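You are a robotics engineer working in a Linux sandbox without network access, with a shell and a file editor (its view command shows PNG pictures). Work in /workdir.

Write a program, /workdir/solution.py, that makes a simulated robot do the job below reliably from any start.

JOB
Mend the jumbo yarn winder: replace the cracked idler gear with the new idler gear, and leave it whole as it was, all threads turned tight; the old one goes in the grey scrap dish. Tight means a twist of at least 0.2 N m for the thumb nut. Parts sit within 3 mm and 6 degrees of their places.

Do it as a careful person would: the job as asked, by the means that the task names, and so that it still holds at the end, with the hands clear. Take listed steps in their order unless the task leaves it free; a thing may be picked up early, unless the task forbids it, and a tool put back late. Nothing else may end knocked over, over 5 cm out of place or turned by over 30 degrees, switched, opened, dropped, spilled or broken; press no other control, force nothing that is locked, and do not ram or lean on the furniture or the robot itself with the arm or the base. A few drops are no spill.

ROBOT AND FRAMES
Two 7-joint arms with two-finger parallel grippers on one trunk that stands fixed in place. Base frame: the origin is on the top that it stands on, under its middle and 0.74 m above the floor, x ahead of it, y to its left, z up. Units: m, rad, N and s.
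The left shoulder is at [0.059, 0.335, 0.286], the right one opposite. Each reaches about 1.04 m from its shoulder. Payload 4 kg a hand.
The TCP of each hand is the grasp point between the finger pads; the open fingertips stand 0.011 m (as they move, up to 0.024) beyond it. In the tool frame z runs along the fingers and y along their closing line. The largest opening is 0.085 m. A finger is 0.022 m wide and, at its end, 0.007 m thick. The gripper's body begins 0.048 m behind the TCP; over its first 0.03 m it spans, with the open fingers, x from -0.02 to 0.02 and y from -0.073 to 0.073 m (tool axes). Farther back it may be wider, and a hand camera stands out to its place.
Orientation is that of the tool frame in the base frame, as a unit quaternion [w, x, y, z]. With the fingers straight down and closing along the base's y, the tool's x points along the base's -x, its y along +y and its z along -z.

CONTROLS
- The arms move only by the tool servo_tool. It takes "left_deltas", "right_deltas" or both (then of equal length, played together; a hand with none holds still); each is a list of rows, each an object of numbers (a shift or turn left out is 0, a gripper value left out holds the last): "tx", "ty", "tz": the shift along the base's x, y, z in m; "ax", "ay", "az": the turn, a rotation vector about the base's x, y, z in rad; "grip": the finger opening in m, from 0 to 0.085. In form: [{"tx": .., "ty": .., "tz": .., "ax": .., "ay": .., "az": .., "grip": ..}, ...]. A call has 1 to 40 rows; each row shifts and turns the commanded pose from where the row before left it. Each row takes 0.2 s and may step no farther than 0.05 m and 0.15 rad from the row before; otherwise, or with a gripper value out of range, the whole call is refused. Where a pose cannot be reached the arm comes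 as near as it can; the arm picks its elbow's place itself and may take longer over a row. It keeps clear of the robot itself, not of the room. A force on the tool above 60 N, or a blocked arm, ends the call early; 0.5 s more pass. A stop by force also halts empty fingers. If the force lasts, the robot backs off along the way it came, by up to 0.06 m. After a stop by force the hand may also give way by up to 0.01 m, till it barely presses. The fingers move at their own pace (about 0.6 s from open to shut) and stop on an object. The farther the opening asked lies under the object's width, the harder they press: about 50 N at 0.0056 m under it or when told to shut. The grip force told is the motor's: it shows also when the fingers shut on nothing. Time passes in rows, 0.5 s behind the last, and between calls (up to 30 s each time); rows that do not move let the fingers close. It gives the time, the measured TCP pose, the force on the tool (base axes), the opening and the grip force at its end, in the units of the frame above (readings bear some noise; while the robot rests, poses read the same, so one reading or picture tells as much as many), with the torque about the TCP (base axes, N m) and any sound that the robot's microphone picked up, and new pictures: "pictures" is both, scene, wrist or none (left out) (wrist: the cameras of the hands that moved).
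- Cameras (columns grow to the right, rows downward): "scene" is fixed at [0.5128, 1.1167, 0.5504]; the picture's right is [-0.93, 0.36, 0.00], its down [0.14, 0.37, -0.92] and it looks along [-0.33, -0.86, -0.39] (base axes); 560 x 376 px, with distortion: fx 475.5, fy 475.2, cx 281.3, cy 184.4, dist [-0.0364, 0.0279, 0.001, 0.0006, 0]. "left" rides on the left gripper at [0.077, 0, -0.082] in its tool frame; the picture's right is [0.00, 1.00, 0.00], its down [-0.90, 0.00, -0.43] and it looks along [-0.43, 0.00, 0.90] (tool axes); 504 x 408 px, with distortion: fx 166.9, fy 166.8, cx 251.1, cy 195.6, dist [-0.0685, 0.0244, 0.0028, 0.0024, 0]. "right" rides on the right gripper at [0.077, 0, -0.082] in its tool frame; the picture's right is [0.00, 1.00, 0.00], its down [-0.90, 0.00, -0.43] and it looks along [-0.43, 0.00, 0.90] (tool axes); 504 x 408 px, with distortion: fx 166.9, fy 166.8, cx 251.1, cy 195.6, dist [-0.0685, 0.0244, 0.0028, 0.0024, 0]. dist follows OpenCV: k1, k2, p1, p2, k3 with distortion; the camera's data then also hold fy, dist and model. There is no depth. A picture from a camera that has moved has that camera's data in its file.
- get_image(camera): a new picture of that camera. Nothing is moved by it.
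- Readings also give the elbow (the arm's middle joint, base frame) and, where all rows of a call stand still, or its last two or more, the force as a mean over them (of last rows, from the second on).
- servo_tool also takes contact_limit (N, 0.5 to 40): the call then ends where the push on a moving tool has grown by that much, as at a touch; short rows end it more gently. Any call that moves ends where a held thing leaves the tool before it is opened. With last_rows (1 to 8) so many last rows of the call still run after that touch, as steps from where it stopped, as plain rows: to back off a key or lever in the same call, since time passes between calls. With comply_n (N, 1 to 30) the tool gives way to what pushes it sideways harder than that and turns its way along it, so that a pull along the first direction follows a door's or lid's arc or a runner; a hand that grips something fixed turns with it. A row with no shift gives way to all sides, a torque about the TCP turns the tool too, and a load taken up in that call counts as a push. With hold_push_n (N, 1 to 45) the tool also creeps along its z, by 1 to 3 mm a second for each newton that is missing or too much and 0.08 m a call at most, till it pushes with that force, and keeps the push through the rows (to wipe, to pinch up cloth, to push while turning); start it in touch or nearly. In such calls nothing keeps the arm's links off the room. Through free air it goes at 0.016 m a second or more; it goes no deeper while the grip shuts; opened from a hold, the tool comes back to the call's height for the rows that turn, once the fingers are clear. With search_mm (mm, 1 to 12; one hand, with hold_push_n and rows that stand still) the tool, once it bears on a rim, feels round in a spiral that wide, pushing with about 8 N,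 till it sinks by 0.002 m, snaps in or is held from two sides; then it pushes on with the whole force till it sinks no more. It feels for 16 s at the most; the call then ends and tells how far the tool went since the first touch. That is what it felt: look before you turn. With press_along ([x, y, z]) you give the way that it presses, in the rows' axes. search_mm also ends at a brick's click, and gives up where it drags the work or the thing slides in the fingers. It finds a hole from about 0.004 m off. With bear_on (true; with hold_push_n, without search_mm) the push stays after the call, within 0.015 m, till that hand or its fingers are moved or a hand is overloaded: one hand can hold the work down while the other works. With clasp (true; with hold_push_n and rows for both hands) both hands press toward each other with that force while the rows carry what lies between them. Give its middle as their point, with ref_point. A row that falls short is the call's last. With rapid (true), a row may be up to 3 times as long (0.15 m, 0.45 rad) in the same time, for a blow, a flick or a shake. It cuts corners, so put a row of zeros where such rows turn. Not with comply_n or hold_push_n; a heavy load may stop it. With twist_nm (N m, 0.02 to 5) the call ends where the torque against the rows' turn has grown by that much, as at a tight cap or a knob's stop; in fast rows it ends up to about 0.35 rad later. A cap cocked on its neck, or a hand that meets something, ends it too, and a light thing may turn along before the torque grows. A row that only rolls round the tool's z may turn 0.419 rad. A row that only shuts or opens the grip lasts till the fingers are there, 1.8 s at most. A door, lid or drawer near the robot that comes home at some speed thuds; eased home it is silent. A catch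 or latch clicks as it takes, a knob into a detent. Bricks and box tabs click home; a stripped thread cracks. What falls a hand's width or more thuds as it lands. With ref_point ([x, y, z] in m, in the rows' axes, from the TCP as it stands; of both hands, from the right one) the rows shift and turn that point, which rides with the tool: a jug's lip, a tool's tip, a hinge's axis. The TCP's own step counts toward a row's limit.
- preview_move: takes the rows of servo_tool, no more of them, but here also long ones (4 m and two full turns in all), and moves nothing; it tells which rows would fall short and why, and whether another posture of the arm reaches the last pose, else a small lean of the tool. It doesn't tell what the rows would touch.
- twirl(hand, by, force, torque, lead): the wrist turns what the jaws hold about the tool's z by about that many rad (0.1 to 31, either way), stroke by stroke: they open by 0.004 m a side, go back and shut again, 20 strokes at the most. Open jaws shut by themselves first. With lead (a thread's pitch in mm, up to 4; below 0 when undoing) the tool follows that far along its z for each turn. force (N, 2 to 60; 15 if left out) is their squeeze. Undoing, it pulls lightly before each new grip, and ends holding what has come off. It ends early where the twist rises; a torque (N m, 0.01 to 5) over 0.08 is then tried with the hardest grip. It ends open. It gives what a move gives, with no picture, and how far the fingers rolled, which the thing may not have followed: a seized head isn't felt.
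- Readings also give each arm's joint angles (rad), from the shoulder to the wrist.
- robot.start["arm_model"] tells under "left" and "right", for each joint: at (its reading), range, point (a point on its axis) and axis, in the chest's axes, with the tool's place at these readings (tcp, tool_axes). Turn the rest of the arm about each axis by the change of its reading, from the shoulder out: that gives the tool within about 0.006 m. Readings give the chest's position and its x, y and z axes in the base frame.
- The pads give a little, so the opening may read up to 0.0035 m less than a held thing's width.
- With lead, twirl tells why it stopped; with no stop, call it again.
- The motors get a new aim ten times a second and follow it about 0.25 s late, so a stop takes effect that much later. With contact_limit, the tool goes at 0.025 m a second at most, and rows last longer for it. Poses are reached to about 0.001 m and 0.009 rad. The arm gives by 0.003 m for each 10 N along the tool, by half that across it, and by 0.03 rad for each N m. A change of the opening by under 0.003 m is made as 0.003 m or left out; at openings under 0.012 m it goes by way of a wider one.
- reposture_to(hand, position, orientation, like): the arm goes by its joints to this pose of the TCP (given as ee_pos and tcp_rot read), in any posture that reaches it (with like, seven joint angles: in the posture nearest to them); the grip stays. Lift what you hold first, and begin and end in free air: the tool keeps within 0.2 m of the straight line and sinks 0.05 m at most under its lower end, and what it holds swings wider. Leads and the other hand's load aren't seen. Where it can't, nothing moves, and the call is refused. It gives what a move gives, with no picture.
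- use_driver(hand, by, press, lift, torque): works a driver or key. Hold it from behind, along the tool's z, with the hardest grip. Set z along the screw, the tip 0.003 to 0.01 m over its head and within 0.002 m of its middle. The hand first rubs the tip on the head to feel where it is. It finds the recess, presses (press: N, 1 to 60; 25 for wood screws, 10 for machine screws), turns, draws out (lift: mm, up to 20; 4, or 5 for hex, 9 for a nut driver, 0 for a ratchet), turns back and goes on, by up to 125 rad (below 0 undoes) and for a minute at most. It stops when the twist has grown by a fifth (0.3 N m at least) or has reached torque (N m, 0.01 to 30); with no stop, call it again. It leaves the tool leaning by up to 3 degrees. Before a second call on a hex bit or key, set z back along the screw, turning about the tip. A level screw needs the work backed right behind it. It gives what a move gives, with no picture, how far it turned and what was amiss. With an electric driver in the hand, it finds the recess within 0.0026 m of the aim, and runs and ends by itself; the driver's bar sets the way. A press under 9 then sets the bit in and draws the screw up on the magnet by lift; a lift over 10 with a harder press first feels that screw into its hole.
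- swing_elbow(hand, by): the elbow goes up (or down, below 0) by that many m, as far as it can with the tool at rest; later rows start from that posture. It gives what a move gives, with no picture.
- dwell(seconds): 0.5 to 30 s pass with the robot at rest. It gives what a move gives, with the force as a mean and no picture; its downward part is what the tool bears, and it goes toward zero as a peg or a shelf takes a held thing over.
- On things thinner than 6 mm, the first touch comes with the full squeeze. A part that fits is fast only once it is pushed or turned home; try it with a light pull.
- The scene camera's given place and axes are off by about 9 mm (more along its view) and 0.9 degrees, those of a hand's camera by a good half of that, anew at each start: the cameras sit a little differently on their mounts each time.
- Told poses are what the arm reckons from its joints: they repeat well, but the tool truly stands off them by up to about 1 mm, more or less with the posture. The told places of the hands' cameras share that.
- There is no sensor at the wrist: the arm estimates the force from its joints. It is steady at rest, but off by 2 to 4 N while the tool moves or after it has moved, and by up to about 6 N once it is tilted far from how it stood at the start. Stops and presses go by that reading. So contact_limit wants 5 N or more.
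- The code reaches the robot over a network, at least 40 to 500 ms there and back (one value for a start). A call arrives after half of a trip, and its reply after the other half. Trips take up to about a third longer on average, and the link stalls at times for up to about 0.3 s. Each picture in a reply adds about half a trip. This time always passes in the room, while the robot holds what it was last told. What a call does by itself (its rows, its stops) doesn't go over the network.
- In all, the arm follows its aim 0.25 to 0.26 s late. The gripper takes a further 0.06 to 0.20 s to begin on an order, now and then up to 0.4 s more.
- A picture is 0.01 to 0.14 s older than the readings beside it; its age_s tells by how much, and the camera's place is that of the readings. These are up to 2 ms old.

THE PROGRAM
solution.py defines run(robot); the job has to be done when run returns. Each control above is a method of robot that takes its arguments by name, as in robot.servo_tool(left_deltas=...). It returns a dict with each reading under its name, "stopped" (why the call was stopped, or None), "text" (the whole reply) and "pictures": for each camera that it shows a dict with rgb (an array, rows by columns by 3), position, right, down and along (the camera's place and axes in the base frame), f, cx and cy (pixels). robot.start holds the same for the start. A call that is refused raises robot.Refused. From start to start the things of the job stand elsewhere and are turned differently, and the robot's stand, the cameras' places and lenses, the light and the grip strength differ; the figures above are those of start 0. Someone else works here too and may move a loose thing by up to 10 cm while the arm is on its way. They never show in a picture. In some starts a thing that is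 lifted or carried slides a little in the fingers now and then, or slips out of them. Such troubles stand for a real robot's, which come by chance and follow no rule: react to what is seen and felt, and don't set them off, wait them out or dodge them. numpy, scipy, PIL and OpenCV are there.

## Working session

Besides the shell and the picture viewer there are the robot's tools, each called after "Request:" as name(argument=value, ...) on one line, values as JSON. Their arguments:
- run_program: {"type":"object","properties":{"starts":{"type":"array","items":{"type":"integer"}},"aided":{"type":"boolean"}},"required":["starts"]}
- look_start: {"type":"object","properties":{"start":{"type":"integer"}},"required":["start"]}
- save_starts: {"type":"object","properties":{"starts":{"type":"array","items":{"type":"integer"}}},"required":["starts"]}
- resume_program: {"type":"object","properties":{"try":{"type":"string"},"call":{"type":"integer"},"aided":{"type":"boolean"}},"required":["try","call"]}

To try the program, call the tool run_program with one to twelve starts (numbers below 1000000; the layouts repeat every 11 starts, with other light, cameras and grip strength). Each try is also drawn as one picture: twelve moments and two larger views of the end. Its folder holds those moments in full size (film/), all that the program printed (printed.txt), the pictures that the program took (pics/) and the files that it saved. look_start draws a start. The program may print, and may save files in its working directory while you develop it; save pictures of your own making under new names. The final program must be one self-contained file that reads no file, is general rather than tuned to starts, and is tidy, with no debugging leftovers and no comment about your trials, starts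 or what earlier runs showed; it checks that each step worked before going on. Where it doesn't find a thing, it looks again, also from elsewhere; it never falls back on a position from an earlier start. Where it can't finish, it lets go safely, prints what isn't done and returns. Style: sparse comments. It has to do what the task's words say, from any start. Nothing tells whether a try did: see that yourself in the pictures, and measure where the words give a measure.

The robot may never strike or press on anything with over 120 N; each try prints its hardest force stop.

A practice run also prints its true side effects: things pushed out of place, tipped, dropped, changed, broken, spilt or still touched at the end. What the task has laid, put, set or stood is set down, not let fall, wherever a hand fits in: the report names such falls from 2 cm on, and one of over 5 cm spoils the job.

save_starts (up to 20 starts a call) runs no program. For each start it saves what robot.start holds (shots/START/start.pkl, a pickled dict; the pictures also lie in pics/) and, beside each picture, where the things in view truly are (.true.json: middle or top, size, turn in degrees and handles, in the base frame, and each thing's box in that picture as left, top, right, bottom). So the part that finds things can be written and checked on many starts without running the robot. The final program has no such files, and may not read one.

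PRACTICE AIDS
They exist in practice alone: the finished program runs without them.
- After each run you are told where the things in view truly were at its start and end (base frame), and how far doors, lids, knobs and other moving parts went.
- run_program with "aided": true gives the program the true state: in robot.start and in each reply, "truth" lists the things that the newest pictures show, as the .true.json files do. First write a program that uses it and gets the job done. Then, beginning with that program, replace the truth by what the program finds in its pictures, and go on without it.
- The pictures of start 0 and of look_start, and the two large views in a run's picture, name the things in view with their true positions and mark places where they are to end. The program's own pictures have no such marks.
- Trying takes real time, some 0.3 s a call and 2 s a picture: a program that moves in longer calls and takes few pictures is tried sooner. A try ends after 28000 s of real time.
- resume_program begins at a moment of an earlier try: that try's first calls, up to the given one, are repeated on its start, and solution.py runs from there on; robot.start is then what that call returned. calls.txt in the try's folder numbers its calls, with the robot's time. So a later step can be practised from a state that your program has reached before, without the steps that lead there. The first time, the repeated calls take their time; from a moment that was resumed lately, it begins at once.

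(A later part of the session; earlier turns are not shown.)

```bash
cd /workdir && cat src/e_job.py
```

```text
# ---------------------------------------------------------------- the job

HIGH, HOVER, OFF_TRUNK, SURE = 0.31, 0.065, 0.17, 0.82
STROKE, THREAD_PITCH, TIGHT = 5.0, 0.001, 0.2
ADVANCE = THREAD_PITCH * STROKE / (2 * np.pi)
PADS = flat(z=0.015)
ASIDE = [(0, 0, 0), (0, 0, 0), (1, 0, 0), (-1, 0, 0), (0, 1, 0), (0, -1, 0)]
SPIRAL = [0.45 * np.sqrt(k) * heading(2.4 * k) for k in (0, 0, *range(2, 14))]
LANDING_TILTS = np.radians(np.outer((0, 3, 6, 9, 12, 15, 90, 95, 100, 105, 170, 180), (1, -1))).ravel()


def waist_grasps(part, waist, width):
    """Tool poses in a part's frame that close across a waist from above, with how well the pads cover it."""
    up, line = part.T[2, :3], np.linspace(-0.004, 0.004, 5)
    level = np.arctan2(*(up @ waist[:3, :3])[1::-1])
    for spin in level + np.arange(24) * np.pi / 12 if part.is_round and waist[2, 2] > 0.5 else (0, np.pi):
        frame = waist @ flat(yaw=spin)
        x, y, z = up @ frame[:3, :3]
        for pitch in np.arctan2(x, z) + np.radians(np.arange(-55, 56, 5)) if abs(y) < 0.6 else ():
            G = frame @ pose(turn=(0, pitch, 0)) @ UPSIDE_DOWN
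            for side, depth in product(np.linspace(-0.008, 0.008, 5), (0.0, 0.002, 0.004, 0.007, 0.012)):
                inside = np.minimum(0.011 - np.abs(line * np.sin(pitch) + side), depth + line * np.cos(pitch)).clip(0)
                yield G @ pose((side, 0, depth - fingertip(width))), np.mean(inside / (inside + 0.003))


def landing(part, G, body):
    """The price and the pose of the best way to set a part down from the grasp G: upright, or else on its side."""
    spins = Rotation.from_rotvec(np.outer(LANDING_TILTS, G[:3, 1] if abs(G[2, 1]) < 0.5 else G[:3, 0]))
    ups = spins.as_matrix()[:, 2]
    lows, leans = (part.cloud @ ups.T).min(0), np.arccos(np.clip(-ups @ G[:3, 2], -1, 1))
    prices = (np.abs(LANDING_TILTS) + 0.5 * leans ** 2 + 20 * np.maximum(leans - 1.05, 0)
              + 200 * np.maximum(lows + 0.001 - (apply(G, body) @ ups.T).min(0), 0))
    k = prices.argmin()
    return prices[k], pose((*-spins[k].apply(part.middle)[:2], -lows[k]), spins[k].as_rotvec())


class Job:
    def __init__(self, robot):
        self.robot = robot
        self.arms = [Arm(robot, hand) for hand in ('left', 'right')]
        self.first_views = [View(robot.start['pictures']['scene'], np.zeros(6))] + [a.first_view for a in self.arms]
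        self.arm, self.bench = None, Bench([np.zeros(3), *(arm.shoulder for arm in self.arms)])
        self.frame, self.dish = Thing('frame', FRAME), Thing('scrap dish', DISH, folds=4)
        self.crank, self.spindle = Thing('crank', CRANK, folds=30), Thing('spindle', SPINDLE, folds=10)
        self.head, self.nuts, self.bridge = winding_head(), [thumb_nut(seat) for seat in NUT_SEATS], gear_bridge()
        self.old, self.new = idler_gear('cracked gear', 'yellow'), idler_gear('new gear', 'green')
        self.parts = [self.head, *self.nuts, self.bridge, self.old, self.new]
        for part in self.parts:
            part.seated = part is not self.new
        self.held, self.hold, self.width, self.slid = None, None, None, False
        self.lost, self.scrapped, self.tight = None, False, set()
        self.surveyed = self.measured = self.inspected = False

    def things(self, *but):
        return [thing for thing in (self.frame, self.crank, self.spindle, self.dish, *self.parts)
                if thing.T is not None and thing not in (self.lost, *but)]

    # ---- moving

    def move(self, *targets, **options):
        arrived = self.arm.move(*targets, **options)
        if self.held:
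            self.held.T = self.arm.T @ self.hold
            if self.arm.opening < self.width - 0.008 or 'left the' in (self.arm.stopped or ''):
                self.arm.grip(self.width + 0.006)
                self.lose(self.held)
        return arrived

    def lose(self, part):
        self.held, self.lost, part.seated = None, part, False
        raise Anew

    def lifts(self, poses, grip):
        """How far each tool pose has to rise to clear what stands there, and the arm's own fold."""
        body = hand_cloud(max(self.arm.opening, grip or 0))
        if self.held:
            body = np.vstack([body, apply(self.hold, self.held.cloud)])
        terrain = self.bench.terrain(self.things(self.held), 0.015)
        clearances = np.array([self.bench.clearance(terrain, apply(T, body)) for T in poses])
        folds = self.arm.fold(np.array([apply(T, WRIST) for T in poses]))
        return np.maximum((0.012 if self.held else 0.025) - clearances, folds)

    def ways(self):
        load = apply(self.hold, self.held.cloud)
        return Ways(self.arm, self.bench, self.things(self.held), load, hand_cloud(self.width))

    def path(self, goal, grip):
        route = self.arm.route(goal, self.ways().track(goal) if self.held else None)
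        levels, lifts = np.array([T[2, 3] for T in route]), self.lifts(route, grip)
        needed = levels + (lifts if self.held else np.maximum(lifts, 0))
        needed[[0, -1]] = np.maximum(needed, levels)[[0, -1]]
        steps = np.abs(np.subtract.outer(*[np.arange(len(route))] * 2))
        heights = (needed - 0.03 * np.maximum(steps - 1, 0)).max(1)
        poses = [raised(T, lift) for T, lift in zip(route, heights - levels)]
        return [self.arm.leaned(T, T[:3, 3]) for T in (poses[0], *poses, poses[-1])] + [goal]

    def rise(self, height):
        poses = [raised(self.arm.aim, lift) for lift in np.linspace(0, max(0, height - self.arm.aim[2, 3]), 8)]
        self.move(*[self.arm.leaned(T, T[:3, 3]) for T in poses], step=0.045)

    def gets_to(self, goal, grip=None):
        """Go to goal over whatever stands in the way; false if the arm does not arrive."""
        for again in (False, True):
            if self.arm.wound_up() and (again or not self.held):
                self.rise(0.36)
                self.arm.unwind()
            poses, body = self.path(goal, grip), apply(goal, hand_cloud(self.arm.opening))
            wary = again or self.bench.clearance(self.bench.clutter, body, table=False) < 0
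            for k in range(0, len(poses), 14):
                arrived = self.move(*poses[k:k + 14], step=0.04, grip=grip, **({'contact_limit': 15} if wary else {}))
                if self.arm.stopped:
                    break
                self.arm.keep_elbow_up()
            if arrived:
                return True
        return False

    def travel(self, goal, grip=None):
        if not self.gets_to(goal, grip):
            raise Failed('the arm does not get where it should')

    def ease(self, goal, step=0.004, limit=8):
        """A guarded move; gives by how much it ended short of goal."""
        self.move(goal, step=step, contact_limit=limit)
        return apart(self.arm.T, goal)

    def let_go(self):
        self.held = None
        self.arm.grip(self.width + 0.012)
        self.move(raised(self.arm.aim, 0.02), raised(self.arm.aim, HOVER), step=0.01)

    # ---- finding things

    def look_down(self, point, height, twist=None, aside=0.04):
        """A picture with the camera that high and that far aside of point."""
        arm, grip = self.arm, None if self.held else OPEN
        yaw = arm.bearing(point) + (np.clip(arm.twist_now(), -2.4, 2.4) if twist is None else twist)
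        T = upright(*(np.r_[point[:2], height] + (aside - 0.077) * heading(yaw)), yaw)
        T[:2, 3] *= max(1, OFF_TRUNK / norm(T[:2, 3]))
        T = raised(T, max(0, self.lifts([T], grip)[0]))
        self.gets_to(arm.leaned(T, T[:3, 3]), grip)
        return arm.look()

    def look_round(self, T, height, spread, aside=0.04):
        """Four pictures from all sides, and from places along the x of T."""
        first = np.sign(self.arm.twist_now()) or 1
        return [self.look_down(apply(T, (x * spread, 0, 0)), height, first * twist, aside)
                for x, twist in ((0, 2.35), (-1, 0.8), (1, -0.8), (0, -2.35))]

    def find_winder(self):
        views, best = self.first_views, (0.0, None)
        for bearing in (None, 0.0, 0.8, 1.5):
            if bearing is not None:
                for arm in self.arms:
                    outward = bearing * np.sign(arm.shoulder[1])
                    arm.move(*arm.route(upright(*(arm.shoulder + 0.35 * heading(outward))[:2], 0.42, outward)))
                views = [arm.look() for arm in self.arms]
            for spot in patches(views, 'white', 0.055, [0.035], (0.3, 0), 0.9)[:12]:
                guesses = turns(spot, 1, np.pi / 18, inv(CRANK_SEAT))
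                best = best_of([best, search(SKETCH, views, guesses, span=0.024, gap=4)])
            if best[0] > 0.35:
                break
        if best[0] < 0.2:
            raise Failed('the winder was not found')
        return best[1]

    def calibrate(self, views):
        """Fit the winder's place and the hand camera's mount together."""
        rigid = [self.frame, self.crank] + [part for part in (self.bridge, *self.nuts) if part.seated]
        riders = [self.spindle] + [part for part in self.parts if part.seated and part not in rigid]
        before = self.frame.T
        if fit(rigid, views, (0.01, 0.01, 0, 0, 0, 0.05), self.things(*rigid), calibrate=True) < 0.4:
            raise Failed('the winder does not look as it should')
        for thing in riders:
            thing.T = self.frame.T @ inv(before) @ thing.T

    def phase(self, wheel, views):
        """Measure how a wheel is turned on its pin."""
        yaws = np.linspace(-np.pi, np.pi, max(8, 64 // wheel.folds), endpoint=False) / wheel.folds
        others = self.things(wheel)
        best = search(wheel.shape, views, [wheel.T @ flat(yaw=yaw) for yaw in yaws], others, span=0.001, gap=1.5)[1]
        if best is not None:
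            trial = wheel.at(best)
            fit([trial], views, ON_SEAT, others, (2, 1.5, 1.5))
            wheel.T = wheel.T @ flat(yaw=yaw_of(inv(wheel.T) @ trial.T))

    def survey(self):
        guess = self.find_winder()
        self.arm, idle = sorted(self.arms, key=lambda arm: norm(guess[:3, 3] - arm.shoulder))
        outward = np.sign(idle.shoulder[1]) * np.pi / 3
        aside = (idle.shoulder + 0.3 * heading(outward))[:2]
        idle.move(*idle.route(upright(*aside, 0.45, outward + np.clip(idle.twist_now(), -2, 2))), step=0.045)
        self.bench.clutter[:] = Bench.TALLEST
        views = self.look_round(guess, HIGH, 0.08)
        nearby = [guess @ flat(yaw=yaw) for yaw in np.radians(np.arange(-12, 13, 3))]
        sketch = Thing('winder', SKETCH, search(SKETCH, views, nearby, span=0.024, gap=4)[1])
        if sketch.T is None:
            raise Failed('the winder was not found')
        fit([sketch], views, (0.01, 0.01, 0, 0, 0, 0.05), reaches=(10, 8, 6, 4, 3), calibrate=True)
        self.frame.T, self.crank.T, self.spindle.T = sketch.T, sketch.T @ CRANK_SEAT, sketch.T @ SPINDLE_SEAT
        for part in (self.head, *self.nuts, self.bridge, self.old):
            part.T = sketch.T @ part.seat
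        self.phase(self.crank, views)
        self.calibrate(views)
        for thing in (self.new, self.dish):
            self.spot(thing, views, guess[:3, 3], 0.6)
        self.bench.survey(views + self.first_views[1:], self.things())
        for thing in (self.new, self.dish):
            if thing.T is None:
                hints = [T[:3, 3] for seen in (views, *([view] for view in self.first_views))
                         for score, T in self.sightings(thing, seen, guess[:3, 3], 0.6)[:2] if score > 0.4]
                self.bench.survey([self.hunt(thing, guess[:3, 3], hints)], self.things())
        self.note_head(views)
        self.surveyed = True

    def sightings(self, thing, views, centre, span):
        """The poses in which a thing may stand on the table about centre, each after its worth; the best first."""
        others, ring, found = self.things(thing), drum(thing.radius + 0.012, 0, 0)[None], [(0.0, None)]
        spots = patches(views, thing.paint, min(thing.radius, 0.05), [thing.height / 2], centre, span, others)[:6]
        reach = max(0.012, thing.radius / 3)
        for spot in (centre, *spots):
            score, T = search(thing.shape, views, turns(spot, thing.folds, thing.fine_turn), others, reach, 2.5)
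            if score and self.arm.works_at(T[:3, 3]) and FRAME.distance(apply(inv(self.frame.T) @ T, [0.01 * UP])) > 0:
                slides = [T @ pose(1.6 * reach * np.array(way)) for way in ASIDE[1:]]
                score, T = search(thing.shape, views, slides, others, reach, 2.5)
                trial = thing.at(T)
                score += fit([trial], views, ON_TABLE, others)
                bare = painted(views, 'bare', apply(trial.T, ring), [trial, *others])
                found.append((score - max(0, 0.9 - np.nansum(bare) / (np.isfinite(bare).sum() + 1)), trial.T))
        return sorted(found, key=lambda option: -option[0])

    def spot(self, thing, views, centre, span):
        """Find a thing that stands on the table within span of centre, in these pictures."""
        score, T = self.sightings(thing, views, centre, span)[0]
        if score > SURE:
            thing.T = T
        return score > SURE

    def lookouts(self, about, height, hints=()):
        """Places and heights to look from, ever farther from where a thing is expected; high over unknown ground."""
        ring = [about + far * heading(way) for far in (0.15, 0.3) for way in np.arange(4) * np.pi / 2]
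        return [(point, height if self.bench.is_clear(point) else HIGH)
                for point in (*hints, about, *ring) if self.arm.works_at(point)]

    def hunt(self, thing, about, hints=()):
        """Look for a thing from above, from more places while it isn't found; gives the picture that shows it."""
        def look(point, height, twist):
            view = self.look_down(point, height, twist)
            return *self.sightings(thing, [view], point, 0.3)[0], view

        best = (0.0, None, None)
        for k, (point, height) in enumerate(self.lookouts(about, 0.2, hints)):
            twist = (0.0, 1.5, -1.5)[k % 3]
            score, T, _ = look(point, height, twist)
            if score > 0.5 and self.arm.works_at(T[:3, 3]):
                best = best_of([best, look(T[:3, 3], 0.2, wrap(twist + 1.5, 4.5))])
            if best[0] > SURE + 0.1 - 0.025 * k:
                thing.T = best[1]
                return best[2]
        raise Failed(f'the {thing.name} was not found')

    def locate(self, part):
        """Find a lost part, wherever and however it lies."""
        def look_round(point, height, spread, aside):
            views = self.look_round(flat(*point[:2]), height, spread, aside)
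            for view in views:
                view.single_out(part.paint, others)
            return views

        others, best = self.things(), (0.0, None, None)
        for round_, (point, height) in enumerate(self.lookouts(part.centre(), 0.25)):
            views = look_round(point, height, 0.04, 0.08)
            self.bench.survey(views, others)
            spots = patches(views, 'new', min(part.radius, 0.05), np.arange(0.01, 0.11, 0.015), point, 0.3)
< truncated lines 277-482 >
...         self.ease(raised(goal, -0.008), 0.002, 8)
        part, perched = self.held, self.arm.T[2, 3] - goal[2, 3] > 0.006
        self.let_go()
        if perched:
            self.lose(part)

    def park(self):
        """Set the held part on the table, upright if the grasp allows."""
        part = self.held
        rest = landing(part, inv(self.hold), hand_cloud(self.width))[1]
        radius = min(norm(apply(rest, part.cloud)[:, :2], axis=1).max(), 0.065)
        refused = []
        while len(refused) < 4:
            T = self.free_spot(part, rest, radius, refused if len(refused) < 3 else [])
            spot = apply(T, part.middle) * (1, 1, 0)
            if (self.gets_to(raised(T @ inv(self.hold), 0.02))
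                    and self.bench.is_bare(self.sight(), spot, radius + 0.01, self.things())):
                break
            refused.append(Thing('obstacle', Shape([(drum(radius + 0.01, 0, 0.03), 'plain')]), pose(spot)))
        self.set_down(T @ inv(self.hold))
        if tilt_of(rest) > 0.06:
            self.lose(part)
        part.T = flat(*part.T[:2, 3], 0, yaw_of(part.T))
        self.confirm(part)

    def fetch(self, part):
        """Take a part in a grasp that suits its seat; from another, it has to be set down first."""
        if not self.suits_seat(part, self.pick(part)):
            raise Anew

    def put_aside(self, part):
        if part.seated and part in self.nuts:
            self.unscrew(part)
        else:
            self.pick(part)
        self.park()

    def sits(self, part, views, share):
        """Whether pictures show a part on its seat, by that share of its rim."""
        trial = part.at(part.T)
        return (fit([trial], views, (0.003, 0.003, 0.003, 0.05, 0.05, 0.1), self.things(part)) > share
                and apart(trial.T, self.frame.T @ part.seat) < 0.003 and tilt_of(trial.T) < 0.1)

    def is_on_seat(self, part):
        """Look whether a part that was lost over its seat has come down onto it."""
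        seat = self.frame.T @ part.seat
        if norm((part.T - seat)[:2, 3]) > 0.005:
            return False
        views = self.look_round(seat, seat[2, 3] + part.height + 0.11, 0.0, 0.09)
        guesses = [raised(seat, lift) @ turn for lift in (0, 0.012)
                   for turn in turns((0, 0), part.folds, part.fine_turn / 2 if part.is_round else 2 * np.pi)]
        part.T = ranked(part.shape, views, guesses, cube(0.0005, 3), self.things(), 1.5)[0][1]
        return apart(part.T, seat) < 0.003 and self.sits(part, views, 0.5)

    def recover(self):
        """Find the lost part, and note if it is where it belongs."""
        part, seat = self.lost, self.frame.T @ self.lost.seat
        self.rise(0.25)
        if not self.is_on_seat(part):
            self.locate(part)
        self.lost, off = None, inv(seat) @ part.T
        if norm(off[:3, 3]) < 0.003 and tilt_of(off) < 0.07 and (part.is_round or abs(yaw_of(off)) < 0.05):
            part.T, part.seated = seat @ flat(yaw=yaw_of(off) * part.is_round), True
        else:
            self.look_over(part.centre())

    def make_way(self, part):
        """Move what keeps the hand from a part: the nearest loose part, or else the topmost one on the winder.

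        If no part is in the way, the hand may come closer to the clutter."""
        gaps = {other: norm((other.centre() - part.centre())[:2]) - other.radius for other in self.parts
                if other is not part and not (other is self.old and self.is_scrapped())}
        near = sorted((other for other in gaps if gaps[other] < 0.075), key=gaps.get)
        movable = [other for other in near if not other.seated] or [other for other in gaps if other.seated]
        if near and not part.seated:
            self.put_aside(movable[0])
        elif not self.bench.trim():
            raise Hemmed(part)

    # ---- taking apart

    def note_head(self, views):
        """See which way the head leans: the spindle under it is turned the same way."""
        for twist in (0.8, 2.3, 1.5):
            views = views + [self.look_down(self.spindle.T[:3, 3], 0.23, side * twist, 0.11) for side in (-1, 1)]
            self.calibrate(views)
            self.phase(self.head, views)
            if self.sits(self.head, views, 0.45):
                break
        self.spindle.T = raised(self.head.T, -HEAD_SEAT[2, 3])

    def measure(self):
        views = self.look_round(self.frame.T, 0.14, 0.06)
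        self.calibrate(views)
        for wheel in (self.crank, self.spindle, self.old):
            self.phase(wheel, views)
        self.measured = True

    def over_stud(self, nut, height, twist):
        stud = apply(self.frame.T @ nut.seat, (0, 0, height))
        return self.arm.leaned(upright(*(stud + nut.grasp), self.arm.bearing(stud) + twist), stud + 0.011 * UP)

    def reach_round(self, nut, height, twist):
        goal = self.over_stud(nut, height, twist)
        self.travel(raised(goal, 0.03), nut.width + 0.012)
        if self.ease(goal) > 0.003:
            raise Failed('the hand does not get round a thumb nut')

    def unscrew(self, nut):
        arm, height = self.arm, 0.0
        self.tight.discard(nut)
        self.reach_round(nut, 0, -STROKE / 2)
        for stroke in range(16):
            arm.grip(0)
            if abs(arm.opening - nut.width) > 0.003:
                raise Failed('a thumb nut is not in the fingers')
            arm.roll(STROKE, ADVANCE)
            height = min(height + ADVANCE, 0.006)
            if stroke >= 6:
                low = arm.T
                self.held, self.hold, self.width = nut, inv(low) @ raised(self.frame.T @ nut.seat, height), nut.width
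                if self.ease(raised(low, 0.008), 0.001, 8) < 0.002:
                    nut.seated = False
                    return self.take_hold(nut, self.hold)
                self.move(low)
                self.held = None
            arm.grip(nut.width + 0.009)
            arm.roll(-STROKE)
            self.move(self.over_stud(nut, height, -STROKE / 2))
        raise Failed('a thumb nut does not come off')

    def is_scrapped(self):
        if not self.scrapped:
            return False
        gear = apply(inv(self.dish.T) @ self.old.T, self.old.cloud)
        return np.abs(gear[:, :2]).max() < 0.055 and gear[:, 2].min() < 0.008

    def scrap(self):
        """Lay the cracked gear in the dish."""
        arm, gear = self.arm, self.old

        def over_dish():
            centre = self.dish.T[:3, 3] + DISH_FLOOR * UP
            T = flat(*centre, arm.bearing(centre) + twist - tool_yaw(inv(self.hold)))
            tool = arm.leaned(T @ inv(self.hold), centre)
            return raised(tool, centre[2] - apply(tool @ self.hold, gear.shape.corners)[:, 2].min())

        self.scrapped = False
        self.pick(gear)
        twist = np.clip(arm.twist_now(), -1, 1)
        for _ in range(4):
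            self.travel(raised(over_dish(), 0.04))
            self.sight()
            if self.confirm_dish():
                break
        self.set_down(over_dish())
        self.scrapped, gear.T = True, flat(*gear.T[:2, 3], DISH_FLOOR, yaw_of(gear.T))
        self.confirm_dish()
        self.confirm(gear)

    # ---- putting together

    def aim_at_seat(self, seat):
        """The tool pose that brings the held part to a seat (winder's frame), from one picture of both."""
        view = self.sight()
        if self.slid:
            raise Anew
        marks = [thing.at(thing.T) for thing in (self.frame, self.crank)]
        slack = (0.001, 0.001, 0.0005, 0.002, 0.002, 0.003)
        fit(marks, [view], slack, self.things(self.frame, self.crank), (3, 2, 1.5))
        return marks[0].T @ seat @ inv(self.hold)

    def insert(self, part, seat, tries):
        """Lower the held part onto its seat, trying again a little aside (mm) or turned (degrees) while it snags."""
        self.travel(raised(self.frame.T @ seat @ inv(self.hold), part.rise + 0.012))
        for x, y, yaw in tries:
            goal = self.aim_at_seat(seat @ flat(x / 1000, y / 1000, 0, np.radians(yaw)))
            self.move(raised(goal, part.rise + 0.005), raised(goal, part.rise + 0.002), step=0.002)
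            self.ease(raised(goal, -0.002), 0.0015, 7)
            if self.arm.T[2, 3] - goal[2, 3] < 0.002:
                part.T, part.seated = self.frame.T @ seat, True
                self.let_go()
                if not self.is_there(part, [self.arm.look()]):
                    self.lose(part)
                return
            self.move(raised(goal, part.rise + 0.008), step=0.004)
        raise Anew

    def fit_gear(self):
        """Put on the new gear, turned so that its teeth pass between those of both neighbours."""
        views, votes = [self.look_down(self.frame.T[:3, 3], 0.12)], 0
        for wheel, seat in ((self.crank, CRANK_SEAT), (self.spindle, SPINDLE_SEAT)):
            self.phase(wheel, views)
            votes += np.exp(-1j * wheel.folds * yaw_of(inv(self.frame.T @ seat) @ wheel.T))
        self.fetch(self.new)
        self.insert(self.new, GEAR_SEAT @ flat(yaw=np.angle(votes) / 13), ASIDE + [(0, 0, 7), (0, 0, -7)])

    def fit_bridge(self):
        self.fetch(self.bridge)
        self.insert(self.bridge, BRIDGE_SEAT, SPIRAL)

    def fit_head(self):
        self.phase(self.spindle, [self.look_down(self.spindle.T[:3, 3], 0.12, twist) for twist in (-0.8, 0.8)])
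        self.fetch(self.head)
        seat = flat(*HEAD_SEAT[:3, 3], yaw_of(inv(self.frame.T) @ self.spindle.T))
        self.insert(self.head, seat, [(0, 0, yaw) for yaw in (0, 4, -4, 8, -8, 18, -18, 36, -36)])

    def start_thread(self, nut):
        """Set the held nut on its stud and turn it till it resists a pull."""
        arm = self.arm
        nut_yaw = arm.bearing(apply(self.frame.T, nut.seat[:3, 3])) + STROKE / 2 - tool_yaw(inv(self.hold))
        seat = nut.seat @ flat(yaw=nut_yaw - yaw_of(self.frame.T))
        stud = apply(self.frame.T @ seat, (0, 0, 0.007))
        self.travel(raised(arm.leaned(self.frame.T @ raised(seat, 0.006) @ inv(self.hold), stud), 0.012))
        for x, y, _ in ASIDE:
            goal = arm.leaned(self.aim_at_seat(seat @ flat(x / 1000, y / 1000, 0.006)), stud)
            self.move(raised(goal, 0.005), step=0.002)
            self.ease(raised(goal, -0.004), 0.001, 6)
            arm.roll(-STROKE, -ADVANCE)
            low = arm.T
            if self.ease(raised(low, 0.006), 0.001, 7) > 0.003:
                self.move(low)
                self.held, nut.T, nut.seated = None, self.frame.T @ nut.seat, True
                return
            arm.roll(STROKE, 0.002)
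        raise Anew

    def screw_on(self, nut):
        arm = self.arm
        self.fetch(nut)
        self.start_thread(nut)
        for stroke in range(1, 8):
            arm.grip(nut.width + 0.009)
            arm.roll(STROKE)
            self.move(self.over_stud(nut, max(0.006 - stroke * ADVANCE, 0.001), STROKE / 2))
            arm.grip(nut.width - 0.002)
            arm.roll(-STROKE, -ADVANCE)
        arm.grip(nut.width + 0.012)
        self.move(raised(arm.aim, 0.03), step=0.01)

    def tighten(self, nut):
        """Turn a nut on with the hardest grip till it is felt to bear the twist."""
        arm = self.arm
        for _ in range(10):
            self.reach_round(nut, 0.0005, STROKE / 4)
            arm.grip(0)
            arm.roll(-STROKE / 2)
            loaded = arm.rolling_torque()
            arm.grip(nut.width + 0.012)
            twist = loaded - arm.rolling_torque()
            self.move(raised(arm.aim, 0.03), step=0.01)
            if twist > TIGHT:
                return self.tight.add(nut)
        raise Failed('a thumb nut does not get tight')

    def inspect(self):
        views = self.look_round(self.frame.T, 0.22, 0.0)
        for part in (self.new, self.bridge, *self.nuts, self.head):
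            if not self.sits(part, views, 0.3):
                raise Failed(f'the {part.name} does not sit as it should')
        self.look_down(self.dish.T[:3, 3], 0.15, 0.0)
        self.confirm_dish()
        self.confirm(self.old)
        self.inspected = self.is_scrapped()

    # ---- the steps

    def steps_left(self):
        """What remains to be done, in its order: each step's words, its action and what that acts on."""
        head, bridge, opened, mended = self.head, self.bridge, not self.old.seated, self.new.seated
        fallen = [part for part in self.parts if not part.seated and part in self.things(self.held)
                  and not part.stands() and not (part is self.old and self.is_scrapped())]
        steps = [(not self.held, 'set down what the hand holds', self.park),
                 (not self.lost, 'find the part that got away', self.recover),
                 *[(False, f'stand up the {part.name}', self.put_aside, part) for part in fallen],
                 (self.surveyed, 'find the winder, the new gear and the dish', self.survey),
                 (opened or not head.seated, 'take off the winding head', self.put_aside, head),
                 (self.measured, 'measure the winder', self.measure),
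                 *[(opened or not nut.seated, 'take off a thumb nut', self.put_aside, nut) for nut in self.nuts],
                 (opened or not bridge.seated, 'take off the gear bridge', self.put_aside, bridge),
                 (self.is_scrapped(), 'put the cracked gear in the dish', self.scrap),
                 (mended, 'put on the new gear', self.fit_gear),
                 (mended and bridge.seated, 'put back the gear bridge', self.fit_bridge),
                 *[(mended and nut.seated, 'put back a thumb nut', self.screw_on, nut) for nut in self.nuts],
                 *[(nut in self.tight, 'tighten a thumb nut', self.tighten, nut) for nut in self.nuts[::-1]],
                 (mended and head.seated, 'put back the winding head', self.fit_head),
                 (self.inspected, 'check the result', self.inspect)]
        return [step for done, *step in steps if not done]

    def attempt(self, action, *args):
        with suppress(Anew):
            try:
                action(*args)
            except Hemmed as trouble:
                self.make_way(trouble.part)

    def work(self):
        for _ in range(90):
            if not (steps := self.steps_left()):
                return
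            self.attempt(*steps[0][1:])
        raise Failed('a part keeps slipping or does not go onto its seat')

    def withdraw(self):
        with suppress(Failed, Anew, self.robot.Refused):
            if self.held:
                self.park()
        with suppress(Failed, self.robot.Refused):
            if self.arm and not self.held:
                self.arm.grip(max(self.arm.opening, 0.04))
                self.rise(HIGH)


def run(robot):
    job = Job(robot)
    try:
        job.work()
    except (Failed, robot.Refused) as reason:
        print(f'Stopped because {reason}. Not done:', '; '.join(step[0] for step in job.steps_left()))
    job.withdraw()
```

```bash
cd /workdir && sed -n 275,485p src/e_job.py
```

```text
            self.bench.survey(views, others)
            spots = patches(views, 'new', min(part.radius, 0.05), np.arange(0.01, 0.11, 0.015), point, 0.3)
            spots = [spot for spot in spots if self.bench.is_top(spot) and self.arm.works_at(spot)][:6]
            finds = [any_pose(part, views, spot, others) for spot in (*spots, np.r_[point[:2], 0.05])]
            for score, T in sorted(finds, key=lambda found: -found[0])[:2]:
                spot = apply(T, part.middle)
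                if score > 0.4 and best[0] < 0.75:
                    close = look_round(spot, spot[2] + part.size + 0.07, 0.0, 0.11)
                    best = best_of([best, (*any_pose(part, close, spot, others), close)])
            if best[0] > (0.62 if round_ else 0.7):
                _, part.T, close = best
                if part.stands():
                    part.T = flat(*part.T[:2, 3], 0, yaw_of(part.T))
                    self.is_there(part, close)
                return self.bench.survey(close, others + [part])
        raise Failed(f'the {part.name} was not found')

    def look_over(self, point):
        """See a spot from over the tall clutter beside it, to learn how near that really comes."""
        bench = self.bench
        offsets = (bench.grid - point)[(bench.clutter > 0.1) & (bench.room(bench.columns) > 0.1), :2]
        if len(near := offsets[norm(offsets, axis=1) < 0.14]):
            twist = wrap(np.arctan2(*near.mean(0)[::-1]) - self.arm.bearing(point))
            bench.survey([self.look_down(point, HIGH, np.clip(twist, -2.4, 2.4), 0.22)], self.things())

    def seen_at(self, thing, views):
        """The pose in which pictures show a thing, if that is about where it should be."""
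        trial = thing.at(thing.T)
        slack, reaches = (ON_SEAT, (3, 2, 1.5)) if thing.seated else (ON_TABLE, (6, 4, 3, 2, 1.5))
        share = fit([trial], views, slack, self.things(thing), reaches, pose(thing.T[:3, 3]))
        return trial.T if share > 0.38 and apart(trial.T, thing.T) < (0.006 if share < 0.75 else 0.015) else None

    def is_there(self, thing, views):
        if (T := self.seen_at(thing, views)) is not None:
            thing.T = T
        return T is not None

    def keep_track(self, view, but):
        """Note where the larger loose things are now, if a picture shows that they have been moved."""
        for thing in self.things(but, self.old, *self.nuts):
            if thing is self.dish or thing in self.parts and thing.stands():
                shown = view.sees(apply(thing.T, thing.shape.corners), self.things(thing)).mean() > 0.7
                if shown and self.seen_at(thing, [view]) is None:
                    self.spot(thing, [view], thing.T[:3, 3], 0.12)

    def confirm(self, part):
        """Look whether a loose part is where it should be."""
        view = self.arm.look()
        if not self.is_there(part, [view]) and not part.seated:
            self.lose(part)
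        self.keep_track(view, part)

    def confirm_dish(self):
        """Look whether the dish is where it should be; if it isn't, find it."""
        before = self.dish.T
        if not self.spot(self.dish, [self.arm.look()], before[:3, 3], 0.15):
            self.hunt(self.dish, before[:3, 3])
            return False
        return apart(self.dish.T, before) < 0.01

    def fit_held(self, view, hold, loose=False):
        """The held part's hold as fitted from a first guess, and the share of its rim that matches."""
        part = self.held
        trial, spin = part.at(view.tool @ hold), 0.1 if part.folds == 13 else 0.003
        slack = (0.004, 0.0007, 0.004, 0.005, 0.1, spin) if loose else (0.003, 0.0007, 0.0004, 0.003, 0.01, spin)
        share = fit([trial], [view], slack, self.things(part), (3, 2, 1.5, 1.5), view.tool @ PADS)
        return inv(view.tool) @ trial.T, share

    def sight(self):
        """Measure the held part in the fingers, and notice if it has slid there; gives the picture."""
        part, view, before = self.held, self.arm.look(), self.hold
        rim = view.outline(part.shape, view.tool @ before)[0]

        def drift(hold):
            now, then = (view.project(apply(view.tool @ T, rim)) for T in (hold, before))
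            return norm(now - then, axis=1).mean()

        self.hold, share = self.fit_held(view, before)
        guesses = [view.tool @ PADS @ pose((0, 0, z), (0, pitch, 0)) @ inv(PADS) @ before
                   for z in np.arange(-0.003, 0.013, 0.003) for pitch in np.radians(np.arange(-24, 25, 6))]
        guess = search(part.shape, [view], guesses, self.things(part), span=0.005, gap=1.5)[1]
        if guess is not None:
            hold, loose_share = self.fit_held(view, inv(view.tool) @ guess, loose=True)
            if loose_share > share + 0.15 and drift(hold) > 3:
                self.hold = hold
        self.slid |= drift(self.hold) > 1.4 or abs(self.arm.opening - self.width) > 0.00025
        part.T = view.tool @ self.hold
        return view

    # ---- picking and placing

    def grasps(self, part):
        """The tool's poses in the part's frame, each side's from upright to ever more leaning."""
        for yaw in (np.pi, 0):
            yield [upright(*part.grasp, yaw) @ pose((0, 0, 0.024), (0, lean, 0)) @ flat(z=-0.024 - 0.011 * abs(lean))
                   for lean in sorted(np.radians(np.arange(-40, 41)), key=abs)]

    def suits_seat(self, part, G):
        if norm(G[:3, 3] - part.grasp) > 0.004 or lean_of(G) > (0.01 if part in self.nuts else 0.1):
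            return False
        tool = self.frame.T @ part.seat @ G
        return part in self.nuts or (self.arm.reaches(tool) and abs(self.arm.twist(tool)) < 2.65)

    def plan_grasp(self, part, missed):
        """The best way to take a part: the tool's pose in the part's frame, and the width between the fingers."""
        if not part.seated and (len(missed) > 1 or not part.stands()):
            return self.plan_rescue(part, missed)
        arm, body, options = self.arm, hand_cloud(part.width + 0.014), []
        terrains = [self.bench.terrain(self.things(part), margin) for margin in (0.005, 0.02)]
        for k in range(1 if part.seated else part.folds):
            T = part.T @ flat(yaw=2 * np.pi * k / part.folds)
            for side, leanings in enumerate(self.grasps(part)):
                usable = [G for G in leanings if arm.reaches(T @ G)]
                fitting = next((G for G in usable if self.suits_seat(part, G)), None)
                for G in usable[:1] if fitting is None else [fitting]:
                    twist = arm.twist(T @ G)
                    clearance, room = (self.bench.clearance(terrain, apply(T @ G, body), False) for terrain in terrains)
                    cost = (2 * (fitting is None) + 3 * lean_of(G) + 0.5 * side + 20 * max(0, abs(twist) - 2.65)
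                            + 0.1 * abs(twist - 2.2 * (part in self.nuts)) - 5 * min(room, 0))
                    if part.seated or clearance > 0.002:
                        options.append((cost, T, G))
        if not options:
            return self.plan_rescue(part, missed)
        _, part.T, G = min(options, key=lambda option: option[0])
        return G, part.width

    def plan_rescue(self, part, missed):
        """The grasp from which a part that lies anyhow can be set down most nearly upright, unlike those missed."""
        terrain, options = self.bench.terrain(self.things(), 0.0025, zoom=4), []
        for waist, width in part.waists:
            body = hand_cloud(width + 0.014) + (fingertip(width) - fingertip(width + 0.014)) * UP
            for G, cover in waist_grasps(part, waist, width):
                tool = part.T @ G
                if cover > 0.15 and (clearance := self.bench.clearance(terrain, apply(tool, body))) > 0.0008:
                    cost = (landing(part, G, body)[0] + 0.5 * lean_of(tool) ** 2 + self.arm.strain(tool)
                            + 2 * abs(tool[2, 1]) - 1.5 * cover - 50 * min(clearance, 0.004)
                            + sum(max(0, 1 - norm(rotvec(inv(T) @ tool)) - 20 * apart(T, tool)) for T in missed))
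                    options.append((cost, G, width))
        cost, G, width = min(options, key=lambda option: option[0], default=(np.inf, None, None))
        if np.isinf(cost):
            raise Hemmed(part)
        return G, width

    def take_hold(self, part, hold):
        self.held, self.hold, self.width, self.slid = part, hold, self.arm.opening, False
        self.hold = self.fit_held(self.arm.look(), hold)[0]

    def pick(self, part):
        """Take a part and lift it free; gives the grasp."""
        missed = []
        while len(missed) < 6:
            G, width = self.plan_grasp(part, missed)
            opening = width + (0.026 if part is self.head and lean_of(G) < 0.2 else 0.014)
            missed.append(part.T @ G)
            if not self.gets_to(raised(part.T @ G, HOVER), opening):
                continue
            self.confirm(part)
            if self.move(raised(part.T @ G, 0.04)) and self.ease(part.T @ G) < 0.002:
                self.arm.grip(0)
                if abs(self.arm.opening - width) < 0.003:
                    self.take_hold(part, inv(G))
                    on_winder = part.seated or apply(part.T, part.cloud)[:, 2].min() > 0.01
                    free = raised(self.arm.aim, part.rise + 0.005 if on_winder else 0.01)
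                    if any(self.ease(free, 0.003, 20) < 0.003 for _ in range(2)):
                        part.seated = False
                        return G
                    self.ease(missed[-1])
                    self.held = None
                self.arm.grip(opening)
            self.move(raised(self.arm.aim, HOVER), step=0.01)
        raise Hemmed(part)

    def free_spot(self, part, rest, radius, refused):
        """A bare place on the table for the held part: in easy reach, by a short, low way, and far from the edges."""
        arm, bench, others = self.arm, self.bench, self.things(part) + refused
        tops = np.maximum(bench.heights(others), bench.clutter)
        loose = bench.heights([thing for thing in (self.dish, *self.parts) if thing in others and not thing.seated])
        margins = ((~bench.top, 0.05), (tops > 0, 0.025), (tops > 0.1, 0.06),
                   (loose > 0, 0.09 if part is self.head else 0.045))
        lack = sum(np.maximum(0, radius + margin - bench.room(blocked)) for blocked, margin in margins)
        out, home = (norm((bench.grid - end)[..., :2], axis=-1) for end in (arm.shoulder, self.frame.T[:3, 3]))
        spare = np.minimum(bench.room(~bench.top), 0.25) + np.minimum(bench.room(bench.clutter > 0.1), 0.18)
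        cost = 20 * (lack + np.maximum(0, np.abs(out - 0.44) - 0.19)) + home - spare
        cost[~bench.top | (tops > 0) | (bench.grid[..., 0] < 0.05)] = np.inf
        terrain, body, ways, options = bench.terrain(others, 0.01), hand_cloud(self.width + 0.02), self.ways(), []
        for _ in range(50):
            k = np.unravel_index(cost.argmin(), cost.shape)
            spot, price = bench.grid[k], cost[k]
            cost[norm(bench.grid - spot, axis=-1) < 0.03] = np.inf
            for twist in np.linspace(-2.4, 2.4, 13):
                T = flat(*spot, arm.bearing(spot) + twist - tool_yaw(rest @ inv(self.hold))) @ rest
                tools = [T @ inv(self.hold)]
                if tilt_of(rest) > 1:  # it is to be taken again from the far side
                    tools.append(turned(tools[0], np.pi * UP, spot))
                squeeze = max(0.02 - bench.clearance(terrain, apply(tool, body), table=False) for tool in tools)
                strain = sum(map(arm.strain, tools))
                options.append((price + 20 * max(0, squeeze) + strain + 0.15 * ways.price(tools[0]), T))
        cost, T = min(options, key=lambda option: option[0])
        if np.isinf(cost):
            raise Failed('there is no room on the table')
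        return T

    def set_down(self, goal):
        """Lower the held part till it bears, and open the hand."""
        self.move(raised(goal, 0.02), step=0.015)
        self.ease(raised(goal, -0.008), 0.002, 6)
        if self.arm.T[2, 3] - goal[2, 3] > 0.003:
            self.ease(raised(goal, -0.008), 0.002, 8)
        part, perched = self.held, self.arm.T[2, 3] - goal[2, 3] > 0.006
        self.let_go()
        if perched:
```

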